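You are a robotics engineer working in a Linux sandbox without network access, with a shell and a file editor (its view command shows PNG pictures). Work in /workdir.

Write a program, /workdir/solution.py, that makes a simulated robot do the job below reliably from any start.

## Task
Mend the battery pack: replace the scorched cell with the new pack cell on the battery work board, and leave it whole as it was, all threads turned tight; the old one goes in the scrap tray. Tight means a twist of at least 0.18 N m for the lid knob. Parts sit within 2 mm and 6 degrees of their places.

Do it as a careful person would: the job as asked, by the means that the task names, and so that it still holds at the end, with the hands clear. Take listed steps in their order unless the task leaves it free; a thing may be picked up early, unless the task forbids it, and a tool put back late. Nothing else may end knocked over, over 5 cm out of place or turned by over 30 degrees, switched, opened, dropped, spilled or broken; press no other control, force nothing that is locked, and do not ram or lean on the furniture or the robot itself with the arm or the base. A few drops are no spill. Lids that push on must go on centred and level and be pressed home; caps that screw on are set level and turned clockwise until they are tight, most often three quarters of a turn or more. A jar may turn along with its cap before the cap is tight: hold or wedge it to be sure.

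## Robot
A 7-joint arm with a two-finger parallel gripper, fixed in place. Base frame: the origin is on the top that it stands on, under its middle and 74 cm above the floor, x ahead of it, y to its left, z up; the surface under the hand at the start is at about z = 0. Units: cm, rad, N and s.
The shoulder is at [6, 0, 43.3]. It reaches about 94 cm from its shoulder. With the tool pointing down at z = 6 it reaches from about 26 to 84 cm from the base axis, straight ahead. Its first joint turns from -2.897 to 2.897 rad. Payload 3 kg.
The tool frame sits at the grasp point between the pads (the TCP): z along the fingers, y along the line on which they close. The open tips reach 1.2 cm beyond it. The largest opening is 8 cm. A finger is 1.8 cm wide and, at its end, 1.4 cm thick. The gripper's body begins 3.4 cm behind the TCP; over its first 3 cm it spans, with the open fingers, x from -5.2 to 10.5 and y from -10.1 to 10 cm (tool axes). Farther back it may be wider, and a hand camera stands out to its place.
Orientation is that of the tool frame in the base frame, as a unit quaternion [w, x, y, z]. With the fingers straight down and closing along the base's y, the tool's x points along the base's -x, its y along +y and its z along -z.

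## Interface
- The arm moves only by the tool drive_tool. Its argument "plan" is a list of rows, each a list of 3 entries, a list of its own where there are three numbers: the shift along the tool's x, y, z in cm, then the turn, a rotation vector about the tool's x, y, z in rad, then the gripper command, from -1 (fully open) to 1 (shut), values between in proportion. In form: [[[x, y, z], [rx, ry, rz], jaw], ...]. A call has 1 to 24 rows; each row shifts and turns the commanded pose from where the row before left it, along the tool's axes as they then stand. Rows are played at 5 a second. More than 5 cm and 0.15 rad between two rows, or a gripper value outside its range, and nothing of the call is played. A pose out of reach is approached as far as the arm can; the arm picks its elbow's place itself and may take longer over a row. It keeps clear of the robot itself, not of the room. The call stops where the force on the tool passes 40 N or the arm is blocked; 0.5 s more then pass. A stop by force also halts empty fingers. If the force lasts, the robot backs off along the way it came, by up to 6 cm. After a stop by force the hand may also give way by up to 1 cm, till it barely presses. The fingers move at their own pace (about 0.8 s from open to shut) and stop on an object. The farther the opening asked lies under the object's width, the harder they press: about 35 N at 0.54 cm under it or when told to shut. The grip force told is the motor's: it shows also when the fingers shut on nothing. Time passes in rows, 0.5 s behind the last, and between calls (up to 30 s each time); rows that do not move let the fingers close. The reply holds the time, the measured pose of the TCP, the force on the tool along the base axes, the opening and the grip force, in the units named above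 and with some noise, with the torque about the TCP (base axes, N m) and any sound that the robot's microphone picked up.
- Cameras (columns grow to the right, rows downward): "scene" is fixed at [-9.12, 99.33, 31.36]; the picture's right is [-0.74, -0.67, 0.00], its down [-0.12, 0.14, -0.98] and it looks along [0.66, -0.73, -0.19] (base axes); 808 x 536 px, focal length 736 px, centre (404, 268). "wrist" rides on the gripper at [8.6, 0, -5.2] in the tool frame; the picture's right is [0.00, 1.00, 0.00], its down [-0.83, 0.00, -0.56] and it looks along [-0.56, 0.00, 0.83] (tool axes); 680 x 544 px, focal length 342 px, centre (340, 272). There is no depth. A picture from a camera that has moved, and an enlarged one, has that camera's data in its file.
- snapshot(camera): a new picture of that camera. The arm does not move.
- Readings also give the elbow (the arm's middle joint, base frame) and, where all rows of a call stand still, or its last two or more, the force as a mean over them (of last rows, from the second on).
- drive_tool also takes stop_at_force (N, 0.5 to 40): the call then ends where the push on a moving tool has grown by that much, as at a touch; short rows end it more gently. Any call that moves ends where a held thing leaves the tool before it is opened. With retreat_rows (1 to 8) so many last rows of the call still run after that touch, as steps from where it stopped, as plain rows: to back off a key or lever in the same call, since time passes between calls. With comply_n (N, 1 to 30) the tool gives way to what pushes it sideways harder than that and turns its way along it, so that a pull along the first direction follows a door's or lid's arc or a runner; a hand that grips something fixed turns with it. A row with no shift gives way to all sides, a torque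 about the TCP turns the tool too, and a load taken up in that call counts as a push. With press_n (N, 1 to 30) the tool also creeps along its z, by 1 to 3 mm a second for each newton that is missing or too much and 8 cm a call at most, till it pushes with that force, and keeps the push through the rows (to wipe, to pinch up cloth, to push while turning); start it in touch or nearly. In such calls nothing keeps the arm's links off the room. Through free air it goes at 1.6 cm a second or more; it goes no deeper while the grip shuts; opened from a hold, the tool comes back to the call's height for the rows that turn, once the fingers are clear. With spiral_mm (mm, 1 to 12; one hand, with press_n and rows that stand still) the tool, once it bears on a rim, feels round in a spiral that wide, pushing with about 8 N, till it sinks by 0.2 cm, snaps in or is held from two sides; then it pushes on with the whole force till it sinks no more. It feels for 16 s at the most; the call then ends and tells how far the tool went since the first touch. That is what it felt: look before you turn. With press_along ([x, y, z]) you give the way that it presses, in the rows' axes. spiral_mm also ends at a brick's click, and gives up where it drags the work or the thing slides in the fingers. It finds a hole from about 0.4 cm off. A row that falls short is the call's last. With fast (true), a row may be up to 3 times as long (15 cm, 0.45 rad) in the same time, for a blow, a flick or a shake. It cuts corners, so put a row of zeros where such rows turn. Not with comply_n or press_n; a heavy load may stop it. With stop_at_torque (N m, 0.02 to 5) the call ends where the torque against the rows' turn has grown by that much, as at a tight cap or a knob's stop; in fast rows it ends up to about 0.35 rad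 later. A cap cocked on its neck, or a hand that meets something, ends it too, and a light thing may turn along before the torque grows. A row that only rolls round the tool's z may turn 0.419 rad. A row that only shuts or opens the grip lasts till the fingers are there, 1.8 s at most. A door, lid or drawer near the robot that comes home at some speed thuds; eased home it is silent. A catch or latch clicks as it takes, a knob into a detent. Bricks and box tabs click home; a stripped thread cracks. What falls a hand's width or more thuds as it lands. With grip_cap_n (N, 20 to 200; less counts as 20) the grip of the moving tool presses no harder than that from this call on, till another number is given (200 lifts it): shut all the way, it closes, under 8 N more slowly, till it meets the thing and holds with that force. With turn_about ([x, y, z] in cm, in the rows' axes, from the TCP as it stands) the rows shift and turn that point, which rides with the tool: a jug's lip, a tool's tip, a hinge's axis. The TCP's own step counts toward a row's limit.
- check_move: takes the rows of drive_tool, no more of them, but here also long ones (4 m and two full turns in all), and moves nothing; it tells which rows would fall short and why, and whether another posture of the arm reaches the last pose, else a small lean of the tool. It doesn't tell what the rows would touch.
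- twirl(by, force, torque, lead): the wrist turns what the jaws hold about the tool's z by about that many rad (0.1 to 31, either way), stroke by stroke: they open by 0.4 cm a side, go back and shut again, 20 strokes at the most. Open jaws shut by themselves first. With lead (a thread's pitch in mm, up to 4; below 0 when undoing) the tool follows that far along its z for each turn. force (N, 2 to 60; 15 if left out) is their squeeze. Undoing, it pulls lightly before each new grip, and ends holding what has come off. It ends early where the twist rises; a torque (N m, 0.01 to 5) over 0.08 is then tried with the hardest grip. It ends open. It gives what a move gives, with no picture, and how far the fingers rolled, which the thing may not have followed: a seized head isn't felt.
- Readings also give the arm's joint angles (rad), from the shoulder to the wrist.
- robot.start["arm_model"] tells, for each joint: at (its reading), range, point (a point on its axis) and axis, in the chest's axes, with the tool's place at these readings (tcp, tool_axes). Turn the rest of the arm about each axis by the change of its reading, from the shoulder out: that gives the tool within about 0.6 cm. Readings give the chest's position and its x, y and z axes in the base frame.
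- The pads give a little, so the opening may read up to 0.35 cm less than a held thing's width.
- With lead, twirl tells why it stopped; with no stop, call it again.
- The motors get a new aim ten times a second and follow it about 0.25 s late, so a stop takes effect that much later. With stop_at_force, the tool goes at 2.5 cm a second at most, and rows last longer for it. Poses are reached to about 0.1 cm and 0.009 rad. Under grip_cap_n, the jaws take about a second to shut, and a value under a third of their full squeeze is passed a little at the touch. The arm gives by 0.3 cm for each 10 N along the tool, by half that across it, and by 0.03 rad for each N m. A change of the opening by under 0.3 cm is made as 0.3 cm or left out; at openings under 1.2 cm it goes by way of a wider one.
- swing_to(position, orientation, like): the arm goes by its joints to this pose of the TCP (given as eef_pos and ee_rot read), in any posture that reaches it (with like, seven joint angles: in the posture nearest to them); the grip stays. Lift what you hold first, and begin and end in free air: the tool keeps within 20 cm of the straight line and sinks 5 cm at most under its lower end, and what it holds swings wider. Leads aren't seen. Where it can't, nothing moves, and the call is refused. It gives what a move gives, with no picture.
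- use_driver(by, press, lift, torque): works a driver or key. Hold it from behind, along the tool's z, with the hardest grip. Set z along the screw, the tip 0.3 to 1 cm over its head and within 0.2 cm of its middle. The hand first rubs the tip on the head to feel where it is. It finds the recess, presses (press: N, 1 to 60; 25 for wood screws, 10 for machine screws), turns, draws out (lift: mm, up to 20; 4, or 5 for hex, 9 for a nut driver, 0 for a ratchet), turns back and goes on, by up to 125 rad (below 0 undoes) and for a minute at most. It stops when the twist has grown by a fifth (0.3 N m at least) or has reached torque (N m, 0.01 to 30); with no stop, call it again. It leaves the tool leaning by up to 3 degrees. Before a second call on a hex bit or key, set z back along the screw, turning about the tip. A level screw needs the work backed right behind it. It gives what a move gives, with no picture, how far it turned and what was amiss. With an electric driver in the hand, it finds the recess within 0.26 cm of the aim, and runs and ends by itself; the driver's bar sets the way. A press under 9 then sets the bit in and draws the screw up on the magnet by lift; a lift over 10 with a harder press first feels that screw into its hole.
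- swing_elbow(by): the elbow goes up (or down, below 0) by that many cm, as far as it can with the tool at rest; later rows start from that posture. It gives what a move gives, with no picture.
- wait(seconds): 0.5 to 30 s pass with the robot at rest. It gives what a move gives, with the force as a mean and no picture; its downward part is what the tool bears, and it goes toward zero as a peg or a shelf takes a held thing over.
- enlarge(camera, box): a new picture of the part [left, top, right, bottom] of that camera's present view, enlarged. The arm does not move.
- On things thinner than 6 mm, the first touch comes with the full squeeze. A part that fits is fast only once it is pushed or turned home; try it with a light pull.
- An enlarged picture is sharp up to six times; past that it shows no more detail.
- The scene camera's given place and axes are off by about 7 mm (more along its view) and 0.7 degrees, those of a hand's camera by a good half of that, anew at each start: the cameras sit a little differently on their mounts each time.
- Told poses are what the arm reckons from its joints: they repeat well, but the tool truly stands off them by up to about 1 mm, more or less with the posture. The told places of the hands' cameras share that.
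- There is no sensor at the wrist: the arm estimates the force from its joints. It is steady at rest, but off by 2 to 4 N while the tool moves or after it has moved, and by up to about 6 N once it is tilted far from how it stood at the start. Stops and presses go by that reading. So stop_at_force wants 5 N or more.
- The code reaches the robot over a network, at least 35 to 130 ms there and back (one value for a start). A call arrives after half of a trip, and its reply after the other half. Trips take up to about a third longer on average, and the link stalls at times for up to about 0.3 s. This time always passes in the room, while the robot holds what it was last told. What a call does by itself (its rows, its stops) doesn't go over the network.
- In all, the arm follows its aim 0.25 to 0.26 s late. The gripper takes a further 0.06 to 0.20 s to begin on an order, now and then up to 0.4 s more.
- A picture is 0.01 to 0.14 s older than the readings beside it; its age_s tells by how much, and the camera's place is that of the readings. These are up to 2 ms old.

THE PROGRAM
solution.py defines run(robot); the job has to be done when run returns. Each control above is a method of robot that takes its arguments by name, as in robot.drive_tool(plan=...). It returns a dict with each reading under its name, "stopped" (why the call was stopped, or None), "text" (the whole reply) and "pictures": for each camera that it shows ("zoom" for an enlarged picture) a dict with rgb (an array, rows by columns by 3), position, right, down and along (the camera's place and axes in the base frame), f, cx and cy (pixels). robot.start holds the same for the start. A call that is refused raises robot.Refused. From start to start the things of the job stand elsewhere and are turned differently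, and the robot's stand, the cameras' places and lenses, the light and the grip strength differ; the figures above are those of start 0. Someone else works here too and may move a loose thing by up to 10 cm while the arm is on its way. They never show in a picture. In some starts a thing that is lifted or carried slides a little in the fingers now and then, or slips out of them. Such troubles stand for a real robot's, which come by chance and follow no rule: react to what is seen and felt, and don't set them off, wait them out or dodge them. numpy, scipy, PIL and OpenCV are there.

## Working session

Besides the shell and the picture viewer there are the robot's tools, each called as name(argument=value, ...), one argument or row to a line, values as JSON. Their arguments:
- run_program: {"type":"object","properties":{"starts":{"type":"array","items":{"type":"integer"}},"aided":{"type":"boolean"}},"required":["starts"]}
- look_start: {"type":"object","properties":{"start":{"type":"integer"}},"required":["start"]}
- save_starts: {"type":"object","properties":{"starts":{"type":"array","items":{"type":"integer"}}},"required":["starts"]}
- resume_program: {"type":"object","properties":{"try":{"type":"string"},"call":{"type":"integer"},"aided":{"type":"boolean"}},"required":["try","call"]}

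Start 0 reads:
time: 0.0
eef_pos: [22.89, 45.44, 32.99]
ee_rot: [0.0, -0.001, 1.0, 0.0]
force: [0.0, 0.0, 0.0]
ft_torque: [0.0, 0.0, 0.0]
grip_width: 8.01
grip_force: 0.1
joint angles: [1.197, -0.045, 0.017, 2.409, 0.002, 0.778, 1.213]
elbow: [8.41, 6.41, 75.21]
chest position: [0.0, -0.01, 43.3]
chest axes: [[1.0, 0.0, 0.0], [0.0, 1.0, 0.0], [0.0, 0.0, 1.0]]
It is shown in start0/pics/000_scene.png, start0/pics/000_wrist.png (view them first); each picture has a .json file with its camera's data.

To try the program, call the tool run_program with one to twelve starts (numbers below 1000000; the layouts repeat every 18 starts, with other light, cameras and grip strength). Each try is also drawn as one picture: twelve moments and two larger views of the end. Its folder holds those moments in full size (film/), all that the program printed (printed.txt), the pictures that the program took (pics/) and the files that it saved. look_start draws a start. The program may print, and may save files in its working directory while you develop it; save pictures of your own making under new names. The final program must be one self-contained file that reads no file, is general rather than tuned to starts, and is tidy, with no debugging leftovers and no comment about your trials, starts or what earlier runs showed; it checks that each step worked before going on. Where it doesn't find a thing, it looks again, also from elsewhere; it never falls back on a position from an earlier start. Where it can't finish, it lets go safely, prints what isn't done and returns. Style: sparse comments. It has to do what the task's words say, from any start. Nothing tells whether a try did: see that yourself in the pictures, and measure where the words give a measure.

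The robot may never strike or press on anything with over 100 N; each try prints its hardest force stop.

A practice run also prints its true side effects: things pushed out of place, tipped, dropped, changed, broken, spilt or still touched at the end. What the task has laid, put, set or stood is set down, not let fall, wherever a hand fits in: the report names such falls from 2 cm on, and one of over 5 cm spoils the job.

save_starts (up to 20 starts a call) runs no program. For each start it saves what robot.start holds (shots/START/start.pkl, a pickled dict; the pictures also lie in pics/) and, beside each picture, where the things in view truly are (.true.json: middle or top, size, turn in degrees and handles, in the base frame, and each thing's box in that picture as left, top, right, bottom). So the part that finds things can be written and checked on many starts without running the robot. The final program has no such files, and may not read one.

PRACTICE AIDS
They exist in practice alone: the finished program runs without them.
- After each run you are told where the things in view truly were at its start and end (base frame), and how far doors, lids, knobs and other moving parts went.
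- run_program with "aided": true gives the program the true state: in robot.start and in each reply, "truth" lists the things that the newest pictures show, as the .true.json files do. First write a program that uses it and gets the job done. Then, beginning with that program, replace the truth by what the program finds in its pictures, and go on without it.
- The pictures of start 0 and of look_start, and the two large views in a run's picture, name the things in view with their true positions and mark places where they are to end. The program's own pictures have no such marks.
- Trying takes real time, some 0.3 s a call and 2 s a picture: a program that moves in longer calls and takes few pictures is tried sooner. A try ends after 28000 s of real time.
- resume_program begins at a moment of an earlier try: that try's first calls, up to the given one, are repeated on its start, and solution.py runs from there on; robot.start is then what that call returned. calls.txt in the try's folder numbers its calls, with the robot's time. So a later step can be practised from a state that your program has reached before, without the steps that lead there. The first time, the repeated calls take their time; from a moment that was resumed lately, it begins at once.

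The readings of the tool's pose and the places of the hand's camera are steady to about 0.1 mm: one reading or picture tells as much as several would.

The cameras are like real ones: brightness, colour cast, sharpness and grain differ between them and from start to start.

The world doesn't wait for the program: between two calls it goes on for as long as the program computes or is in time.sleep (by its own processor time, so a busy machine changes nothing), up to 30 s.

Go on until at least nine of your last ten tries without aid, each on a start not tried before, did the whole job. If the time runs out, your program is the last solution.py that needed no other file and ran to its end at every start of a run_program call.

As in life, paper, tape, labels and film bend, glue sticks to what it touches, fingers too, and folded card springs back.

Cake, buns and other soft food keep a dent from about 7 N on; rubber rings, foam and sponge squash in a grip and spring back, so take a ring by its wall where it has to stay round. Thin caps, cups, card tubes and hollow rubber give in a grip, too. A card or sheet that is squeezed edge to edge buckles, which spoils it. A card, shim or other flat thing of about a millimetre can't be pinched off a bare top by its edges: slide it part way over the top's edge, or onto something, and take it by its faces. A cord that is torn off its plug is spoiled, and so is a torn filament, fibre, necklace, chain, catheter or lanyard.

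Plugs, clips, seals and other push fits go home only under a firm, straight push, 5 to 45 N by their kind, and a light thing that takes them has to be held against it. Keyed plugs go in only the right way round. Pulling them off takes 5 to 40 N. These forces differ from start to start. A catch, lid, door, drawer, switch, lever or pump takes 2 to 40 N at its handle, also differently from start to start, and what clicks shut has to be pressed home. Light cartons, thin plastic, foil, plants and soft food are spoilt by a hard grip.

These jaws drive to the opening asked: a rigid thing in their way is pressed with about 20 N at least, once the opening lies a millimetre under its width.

```bash
cd /workdir; ls -laR . | head -50; cat start0/pics/*.json; nproc; python3 -V
```

```text
.:
total 16
drwxr-xr-x  4 agent agent 4096 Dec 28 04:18 .
drwxr-xr-x 22 root  root  4096 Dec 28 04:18 ..
drwxr-xr-x  2 agent agent 4096 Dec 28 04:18 pics
drwxr-xr-x  3 agent agent 4096 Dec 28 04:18 start0

./pics:
total 8
drwxr-xr-x 2 agent agent 4096 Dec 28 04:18 .
drwxr-xr-x 4 agent agent 4096 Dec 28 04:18 ..

./start0:
total 12
drwxr-xr-x 3 agent agent 4096 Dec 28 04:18 .
drwxr-xr-x 4 agent agent 4096 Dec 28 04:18 ..
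drwxr-xr-x 2 agent agent 4096 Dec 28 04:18 pics

./start0/pics:
total 1248
drwxr-xr-x 2 agent agent   4096 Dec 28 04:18 .
drwxr-xr-x 3 agent agent   4096 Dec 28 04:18 ..
-rw-r--r-- 1 agent agent    196 Jan  1  1970 000_scene.json
-rw-r--r-- 1 agent agent 718522 Jan  1  1970 000_scene.png
-rw-r--r-- 1 agent agent    190 Jan  1  1970 000_wrist.json
-rw-r--r-- 1 agent agent 538143 Jan  1  1970 000_wrist.png
{"position": [-9.12, 99.33, 31.36], "right": [-0.7419, -0.6705, 0.0], "down": [-0.1249, 0.1382, -0.9825], "along": [0.6588, -0.7289, -0.1863], "f": 736.3, "cx": 404.0, "cy": 268.0, "age_s": 0.054}{"position": [14.27, 45.37, 38.13], "right": [-0.0014, 1.0, -0.0009], "down": [0.8269, 0.0017, 0.5623], "along": [0.5623, 0.0, -0.8269], "f": 342.2, "cx": 340.0, "cy": 272.0, "age_s": 0.045}2
Python 3.13.15
```

View /workdir/start0/pics/000_scene.png

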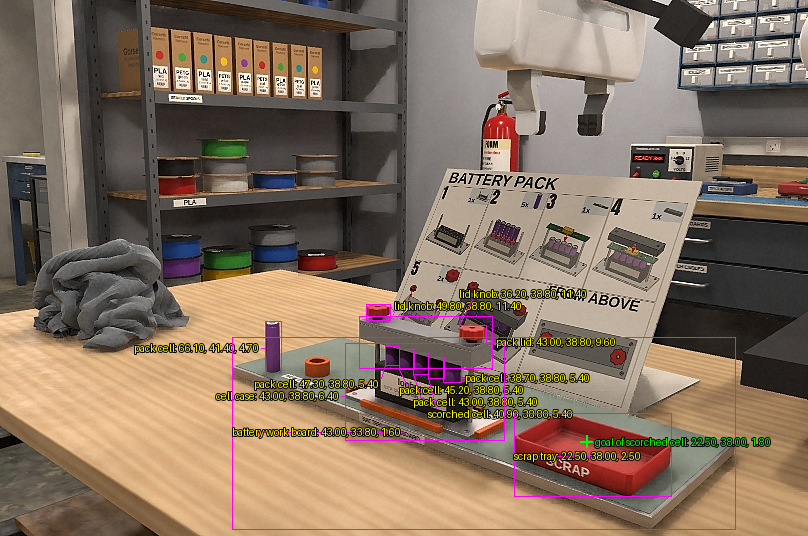

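View /workdir/start0/pics/000_wrist.png

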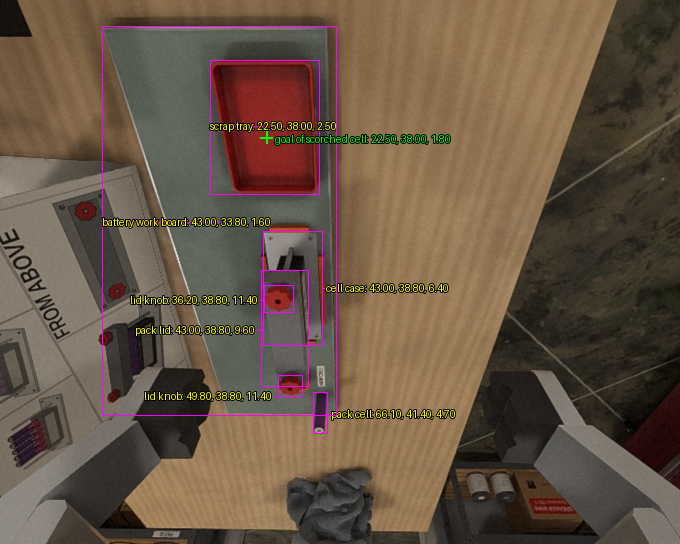

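save_starts(
  starts=[0,1,2,3,4,5,6,7,8,9,10,11,12,13,14,15,16,17],
)

```text
shots/0: start.pkl, pics/000_scene.true.json, pics/000_wrist.true.json
shots/1: start.pkl, pics/000_scene.true.json, pics/000_wrist.true.json
shots/2: start.pkl, pics/000_scene.true.json, pics/000_wrist.true.json
shots/3: start.pkl, pics/000_scene.true.json, pics/000_wrist.true.json
shots/4: start.pkl, pics/000_scene.true.json, pics/000_wrist.true.json
shots/5: start.pkl, pics/000_scene.true.json, pics/000_wrist.true.json
shots/6: start.pkl, pics/000_scene.true.json, pics/000_wrist.true.json
shots/7: start.pkl, pics/000_scene.true.json, pics/000_wrist.true.json
shots/8: start.pkl, pics/000_scene.true.json, pics/000_wrist.true.json
shots/9: start.pkl, pics/000_scene.true.json, pics/000_wrist.true.json
shots/10: start.pkl, pics/000_scene.true.json, pics/000_wrist.true.json
shots/11: start.pkl, pics/000_scene.true.json, pics/000_wrist.true.json
shots/12: start.pkl, pics/000_scene.true.json, pics/000_wrist.true.json
shots/13: start.pkl, pics/000_scene.true.json, pics/000_wrist.true.json
shots/14: start.pkl, pics/000_scene.true.json, pics/000_wrist.true.json
shots/15: start.pkl, pics/000_scene.true.json, pics/000_wrist.true.json
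shots/16: start.pkl, pics/000_scene.true.json, pics/000_wrist.true.json
shots/17: start.pkl, pics/000_scene.true.json, pics/000_wrist.true.json
```

```bash
cd /workdir; ls -R shots/0; cat shots/0/pics/000_scene.true.json; echo; python3 -c "
import pickle
d=pickle.load(open('shots/0/start.pkl','rb'))
for k,v in d.items():
    if k=='pictures':
        for c,p in v.items(): print(c,{a:(b if a!='rgb' else b.shape) for a,b in p.items()})
    else: print(k,v)
"
```

```text
shots/0:
pics
start.pkl

shots/0/pics:
000_scene.json
000_scene.png
000_scene.true.json
000_wrist.json
000_wrist.png
000_wrist.true.json
{"time_s": 0.0, "things": [{"name": "pack cell", "centre": [47.3, 38.8, 5.4], "size": [1.8, 1.8, 6.5], "yaw": 180.0, "tilt": 0, "foot_top_z": [2.2, 8.7], "box": [385, 346, 399, 365]}, {"name": "pack cell", "centre": [45.2, 38.8, 5.4], "size": [1.8, 1.8, 6.5], "yaw": 180.0, "tilt": 0, "foot_top_z": [2.2, 8.7], "box": [399, 349, 414, 369]}, {"name": "pack cell", "centre": [43.0, 38.8, 5.4], "size": [1.8, 1.8, 6.5], "yaw": 180.0, "tilt": 0, "foot_top_z": [2.2, 8.7], "box": [413, 353, 428, 374]}, {"name": "pack cell", "centre": [66.1, 41.4, 4.7], "size": [1.8, 1.8, 6.5], "yaw": 138.0, "tilt": 0, "foot_top_z": [1.4, 7.9], "box": [265, 321, 281, 373]}, {"name": "pack cell", "centre": [38.7, 38.8, 5.4], "size": [1.8, 1.8, 6.5], "yaw": 180.0, "tilt": 0, "foot_top_z": [2.2, 8.7], "box": [443, 361, 461, 382]}, {"name": "pack lid", "centre": [43.0, 38.8, 9.6], "size": [16.2, 3.6, 2.2], "yaw": 180.0, "tilt": 0, "foot_top_z": [8.5, 10.7], "box": [359, 316, 492, 368]}, {"name": "lid knob", "centre": [49.8, 38.8, 11.4], "size": [2.8, 2.8, 1.5], "yaw": 180.0, "tilt": 0, "foot_top_z": [10.7, 12.2], "box": [366, 304, 390, 320]}, {"name": "lid knob", "centre": [36.2, 38.8, 11.4], "size": [2.8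, 2.8, 1.5], "yaw": 180.0, "tilt": 0, "foot_top_z": [10.7, 12.2], "box": [459, 325, 486, 343]}, {"name": "scorched cell", "centre": [40.9, 38.8, 5.4], "size": [1.8, 1.8, 6.5], "yaw": 180.0, "tilt": 0, "foot_top_z": [2.2, 8.7], "box": [428, 357, 444, 378]}, {"name": "scrap", "top": [22.5, 38.0, 1.8], "size": [11.4, 8.4], "yaw": 180.0}, {"name": "scrap tray", "centre": [22.5, 38.0, 2.5], "size": [12.0, 9.0, 2.2], "yaw": 180.0, "tilt": 0, "foot_top_z": [1.4, 3.6], "box": [514, 413, 671, 496]}, {"name": "cell case", "centre": [43.0, 38.8, 6.4], "size": [18.0, 6.4, 9.9], "yaw": 180.0, "tilt": 0, "foot_top_z": [1.4, 11.3], "box": [345, 343, 504, 440]}, {"name": "battery work board", "centre": [43.0, 33.8, 1.6], "size": [58.0, 20.0, 3.2], "yaw": -180.0, "tilt": 0, "foot_top_z": [0.0, 3.2], "box": [232, 337, 735, 529]}]}
stopped None
text time: 0.0
eef_pos: [22.89, 45.44, 32.99]
ee_rot: [0.0, -0.001, 1.0, 0.0]
force: [0.0, 0.0, 0.0]
ft_torque: [0.0, 0.0, 0.0]
grip_width: 8.01
grip_force: 0.1
joint angles: [1.197, -0.045, 0.017, 2.409, 0.002, 0.778, 1.213]
elbow: [8.41, 6.41, 75.21]
chest position: [0.0, -0.01, 43.3]
chest axes: [[1.0, 0.0, 0.0], [0.0, 1.0, 0.0], [0.0, 0.0, 1.0]]
time 0.0
eef_pos [22.89, 45.44, 32.99]
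ee_rot [0.0, -0.001, 1.0, 0.0]
force [0.0, 0.0, 0.0]
ft_torque [0.0, 0.0, 0.0]
grip_width 8.01
grip_force 0.1
joint angles [1.197, -0.045, 0.017, 2.409, 0.002, 0.778, 1.213]
elbow [8.41, 6.41, 75.21]
chest position [0.0, -0.01, 43.3]
chest axes [[1.0, 0.0, 0.0], [0.0, 1.0, 0.0], [0.0, 0.0, 1.0]]
scene {'position': array([-9.12, 99.33, 31.36]), 'right': array([-0.7419, -0.6705,  0.    ]), 'down': array([-0.1249,  0.1382, -0.9825]), 'along': array([ 0.6588, -0.7289, -0.1863]), 'f': 736.3, 'cx': 404.0, 'cy': 268.0, 'age_s': 0.054, 'rgb': (536, 808, 3)}
wrist {'position': array([14.27, 45.37, 38.13]), 'right': array([-1.4e-03,  1.0e+00, -9.0e-04]), 'down': array([0.8269, 0.0017, 0.5623]), 'along': array([ 0.5623,  0.    , -0.8269]), 'f': 342.2, 'cx': 340.0, 'cy': 272.0, 'age_s': 0.045, 'rgb': (544, 680, 3)}
arm_model {'at': [1.19747, -0.04468, 0.01745, 2.40786, 0.00105, 0.77859, 1.21318], 'range': [[-2.86234, 2.86234], [-1.72788, 1.72788], [-2.86234, 2.86234], [0.10472, 3.03687], [-2.86234, 2.86234], [-0.57596, 3.12414], [-3.64774, 2.07694]], 'point': [[6.0, 0.0, 0.0], [6.0, 0.0, 0.0], [5.48, -1.32, 31.57], [8.36, 6.41, 31.94], [19.81, 37.18, 10.39], [19.81, 37.18, 10.39], [22.89, 45.43, -0.31]], 'axis': [[0.0, 0.0, 1.0], [-0.9311, 0.3648, 0.0], [-0.0163, -0.0417, 0.999], [-0.9373, 0.3484, -0.0008], [0.2452, 0.658, -0.712], [-0.9371, 0.3492, 0.0], [0.0, -0.0001, -1.0]], 'slides': [False, False, False, False, False, False, False], 'tcp': [22.89, 45.43, -10.31], 'tool_axes': [[-1.0, -0.0009, 0.0], [-0.0009, 1.0, -0.0001], [0.0, -0.0001, -1.0]]}
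```

View /workdir/shots/0/pics/000_scene.png

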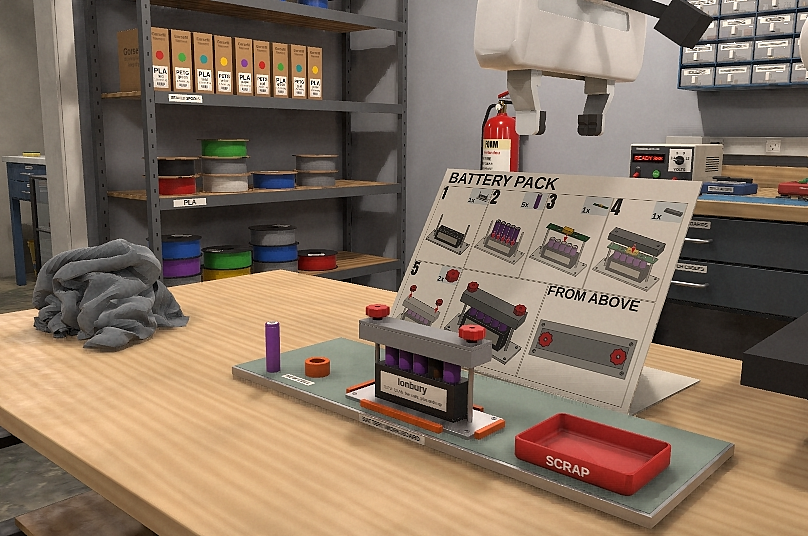

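```bash
cd /workdir; cat > mont.py <<'E'
import sys
from PIL import Image, ImageDraw
def mont(files,out,cols,w=None,labels=None):
    ims=[Image.open(f).convert('RGB') if isinstance(f,str) else (f if isinstance(f,Image.Image) else Image.fromarray(f)) for f in files]
    if w: ims=[i.resize((w,int(i.height*w/i.width)),Image.LANCZOS) for i in ims]
    W=max(i.width for i in ims);H=max(i.height for i in ims)
    rows=(len(ims)+cols-1)//cols
    M=Image.new('RGB',(W*cols,H*rows))
    for k,i in enumerate(ims):
        M.paste(i,((k%cols)*W,(k//cols)*H))
        if labels: ImageDraw.Draw(M).text(((k%cols)*W+3,(k//cols)*H+3),str(labels[k]),fill=(255,255,0))
    M.save(out)
if __name__=='__main__':
    mont(sys.argv[4:],sys.argv[1],int(sys.argv[2]),int(sys.argv[3]) or None,[f[-28:] for f in sys.argv[4:]])
E
mkdir -p v; python3 mont.py v/a.png 3 660 shots/{0..8}/pics/000_scene.png; python3 mont.py v/b.png 3 660 shots/{9..17}/pics/000_scene.png;python3 mont.py v/c.png 3 600 shots/{0..8}/pics/000_wrist.png; python3 mont.py v/d.png 3 600 shots/{9..17}/pics/000_wrist.png
python3 -c "
import json,pickle
for s in range(18):
    d=pickle.load(open(f'shots/{s}/start.pkl','rb'))
    print('==',s,d['eef_pos'],d['ee_rot'],d['joint angles'],d['pictures']['scene']['position'],d['pictures']['scene']['f'],d['pictures']['wrist']['f'])
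    T={}
    for c in ['scene','wrist']:
        for t in json.load(open(f'shots/{s}/pics/000_{c}.true.json'))['things']:
            T[(t['name'],tuple(t.get('centre',t.get('top'))))]=t
    for k in sorted(T): t=T[k]; print('   ',k,t['size'],t['yaw'],t.get('foot_top_z'))
"
```

```text
== 0 [22.89, 45.44, 32.99] [0.0, -0.001, 1.0, 0.0] [1.197, -0.045, 0.017, 2.409, 0.002, 0.778, 1.213] [-9.12 99.33 31.36] 736.3 342.2
    ('battery work board', (43.0, 33.8, 1.6)) [58.0, 20.0, 3.2] -180.0 [0.0, 3.2]
    ('cell case', (43.0, 38.8, 6.4)) [18.0, 6.4, 9.9] 180.0 [1.4, 11.3]
    ('lid knob', (36.2, 38.8, 11.4)) [2.8, 2.8, 1.5] 180.0 [10.7, 12.2]
    ('lid knob', (49.8, 38.8, 11.4)) [2.8, 2.8, 1.5] 180.0 [10.7, 12.2]
    ('pack cell', (38.7, 38.8, 5.4)) [1.8, 1.8, 6.5] 180.0 [2.2, 8.7]
    ('pack cell', (43.0, 38.8, 5.4)) [1.8, 1.8, 6.5] 180.0 [2.2, 8.7]
    ('pack cell', (45.2, 38.8, 5.4)) [1.8, 1.8, 6.5] 180.0 [2.2, 8.7]
    ('pack cell', (47.3, 38.8, 5.4)) [1.8, 1.8, 6.5] 180.0 [2.2, 8.7]
    ('pack cell', (66.1, 41.4, 4.7)) [1.8, 1.8, 6.5] 138.0 [1.4, 7.9]
    ('pack lid', (43.0, 38.8, 9.6)) [16.2, 3.6, 2.2] 180.0 [8.5, 10.7]
    ('scorched cell', (40.9, 38.8, 5.4)) [1.8, 1.8, 6.5] 180.0 [2.2, 8.7]
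    ('scrap', (22.5, 38.0, 1.8)) [11.4, 8.4] 180.0 None
    ('scrap tray', (22.5, 38.0, 2.5)) [12.0, 9.0, 2.2] 180.0 [1.4, 3.6]
== 1 [41.23, 25.56, 38.24] [0.0, -0.001, 1.0, 0.0] [0.885, -0.284, -0.253, 2.505, -0.089, 0.916, 0.696] [174.59  22.07  35.88] 736.3 342.2
    ('battery pack leaflet', (42.5, 27.1, 13.3)) [42.0, 19.3, 26.5] 42.0 [0.0, 26.5]
    ('battery work board', (60.7, 12.9, 1.6)) [58.0, 20.0, 3.2] 45.0 [0.0, 3.2]
    ('lid knob', (59.4, 4.5, 11.4)) [2.8, 2.8, 1.5] 45.0 [10.7, 12.2]
    ('lid knob', (69.0, 14.2, 11.4)) [2.8, 2.8, 1.5] 45.0 [10.7, 12.2]
    ('pack cell', (48.7, -5.8, 4.7)) [1.8, 1.8, 6.5] 165.0 [1.4, 7.9]
    ('pack cell', (61.2, 6.3, 5.4)) [1.8, 1.8, 6.5] 45.0 [2.2, 8.7]
    ('pack cell', (62.7, 7.8, 5.4)) [1.8, 1.8, 6.5] 45.0 [2.2, 8.7]
    ('pack cell', (64.2, 9.4, 5.4)) [1.8, 1.8, 6.5] 45.0 [2.2, 8.7]
    ('pack cell', (67.2, 12.4, 5.4)) [1.8, 1.8, 6.5] 45.0 [2.2, 8.7]
    ('pack lid', (64.2, 9.4, 9.6)) [16.2, 3.6, 2.2] 45.0 [8.5, 10.7]
    ('scorched cell', (65.7, 10.9, 5.4)) [1.8, 1.8, 6.5] 45.0 [2.2, 8.7]
    ('scrap', (78.1, 24.4, 1.8)) [11.4, 8.4] 45.0 None
== 2 [43.44, 14.31, 37.43] [0.0, 0.001, 1.0, 0.001] [0.333, -0.374, 0.031, 2.62, 0.017, 0.894, 0.353] [144.52  15.23  47.92] 731.5 342.2
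    ('battery pack leaflet', (48.3, 31.6, 13.3)) [42.0, 19.3, 26.5] 46.0 [0.0, 26.5]
    ('battery work board', (64.2, 16.4, 1.6)) [58.0, 20.0, 3.2] 45.0 [0.0, 3.2]
    ('cell case', (67.7, 12.9, 6.4)) [18.0, 6.4, 9.9] 45.0 [1.4, 11.3]
    ('lid knob', (62.9, 8.1, 11.4)) [2.8, 2.8, 1.5] 45.0 [10.7, 12.2]
    ('lid knob', (72.5, 17.7, 11.4)) [2.8, 2.8, 1.5] 45.0 [10.7, 12.2]
    ('pack cell', (64.7, 9.9, 5.4)) [1.8, 1.8, 6.5] 45.0 [2.2, 8.7]
    ('pack cell', (64.8, -1.8, 3.3)) [1.8, 1.8, 6.5] -103.0 [0.0, 6.5]
    ('pack cell', (66.2, 11.4, 5.4)) [1.8, 1.8, 6.5] 45.0 [2.2, 8.7]
    ('pack cell', (67.7, 12.9, 5.4)) [1.8, 1.8, 6.5] 45.0 [2.2, 8.7]
    ('pack cell', (70.8, 15.9, 5.4)) [1.8, 1.8, 6.5] 45.0 [2.2, 8.7]
    ('pack lid', (67.7, 12.9, 9.6)) [16.2, 3.6, 2.2] 45.0 [8.5, 10.7]
    ('scorched cell', (69.3, 14.4, 5.4)) [1.8, 1.8, 6.5] 45.0 [2.2, 8.7]
    ('scrap', (79.9, 22.8, 1.8)) [11.4, 8.4] -44.0 None
== 3 [46.53, -3.58, 30.73] [-0.001, 0.001, 1.0, 0.0] [0.017, -0.218, -0.108, 2.674, -0.038, 0.688, -0.058] [ 22.38 -64.62  68.5 ] 736.3 342.2
    ('battery pack leaflet', (61.8, 3.1, 13.3)) [42.0, 19.3, 26.5] 1.0 [0.0, 26.5]
    ('battery work board', (62.0, -18.8, 1.6)) [58.0, 20.0, 3.2] 0.0 [0.0, 3.2]
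    ('cell case', (62.0, -23.8, 6.4)) [18.0, 6.4, 9.9] 0.0 [1.4, 11.3]
    ('lid knob', (55.2, -23.8, 11.4)) [2.8, 2.8, 1.5] 0.0 [10.7, 12.2]
    ('lid knob', (68.8, -23.8, 11.4)) [2.8, 2.8, 1.5] 0.0 [10.7, 12.2]
    ('pack cell', (57.7, -23.8, 5.4)) [1.8, 1.8, 6.5] 0.0 [2.2, 8.7]
    ('pack cell', (59.8, -23.8, 5.4)) [1.8, 1.8, 6.5] 0.0 [2.2, 8.7]
    ('pack cell', (62.0, -23.8, 5.4)) [1.8, 1.8, 6.5] 0.0 [2.2, 8.7]
    ('pack cell', (66.3, -23.8, 5.4)) [1.8, 1.8, 6.5] 0.0 [2.2, 8.7]
    ('pack cell', (73.9, -24.7, 4.7)) [1.8, 1.8, 6.5] 129.0 [1.4, 7.9]
    ('pack lid', (62.0, -23.8, 9.6)) [16.2, 3.6, 2.2] 0.0 [8.5, 10.7]
    ('scorched cell', (64.1, -23.8, 5.4)) [1.8, 1.8, 6.5] 0.0 [2.2, 8.7]
    ('scrap', (82.5, -23.0, 1.8)) [11.4, 8.4] 0.0 None
== 4 [40.7, -26.42, 37.99] [0.0, -0.001, 1.0, 0.0] [0.124, -0.37, -0.757, 2.498, -0.312, 0.942, -0.41] [  51.12 -113.99   43.71] 736.3 342.2Traceback (most recent call last):
  File "<string>", line 10, in <module>
    for k in sorted(T): t=T[k]; print('   ',k,t['size'],t['yaw'],t.get('foot_top_z'))
                                              ~^^^^^^^^
KeyError: 'size'
```

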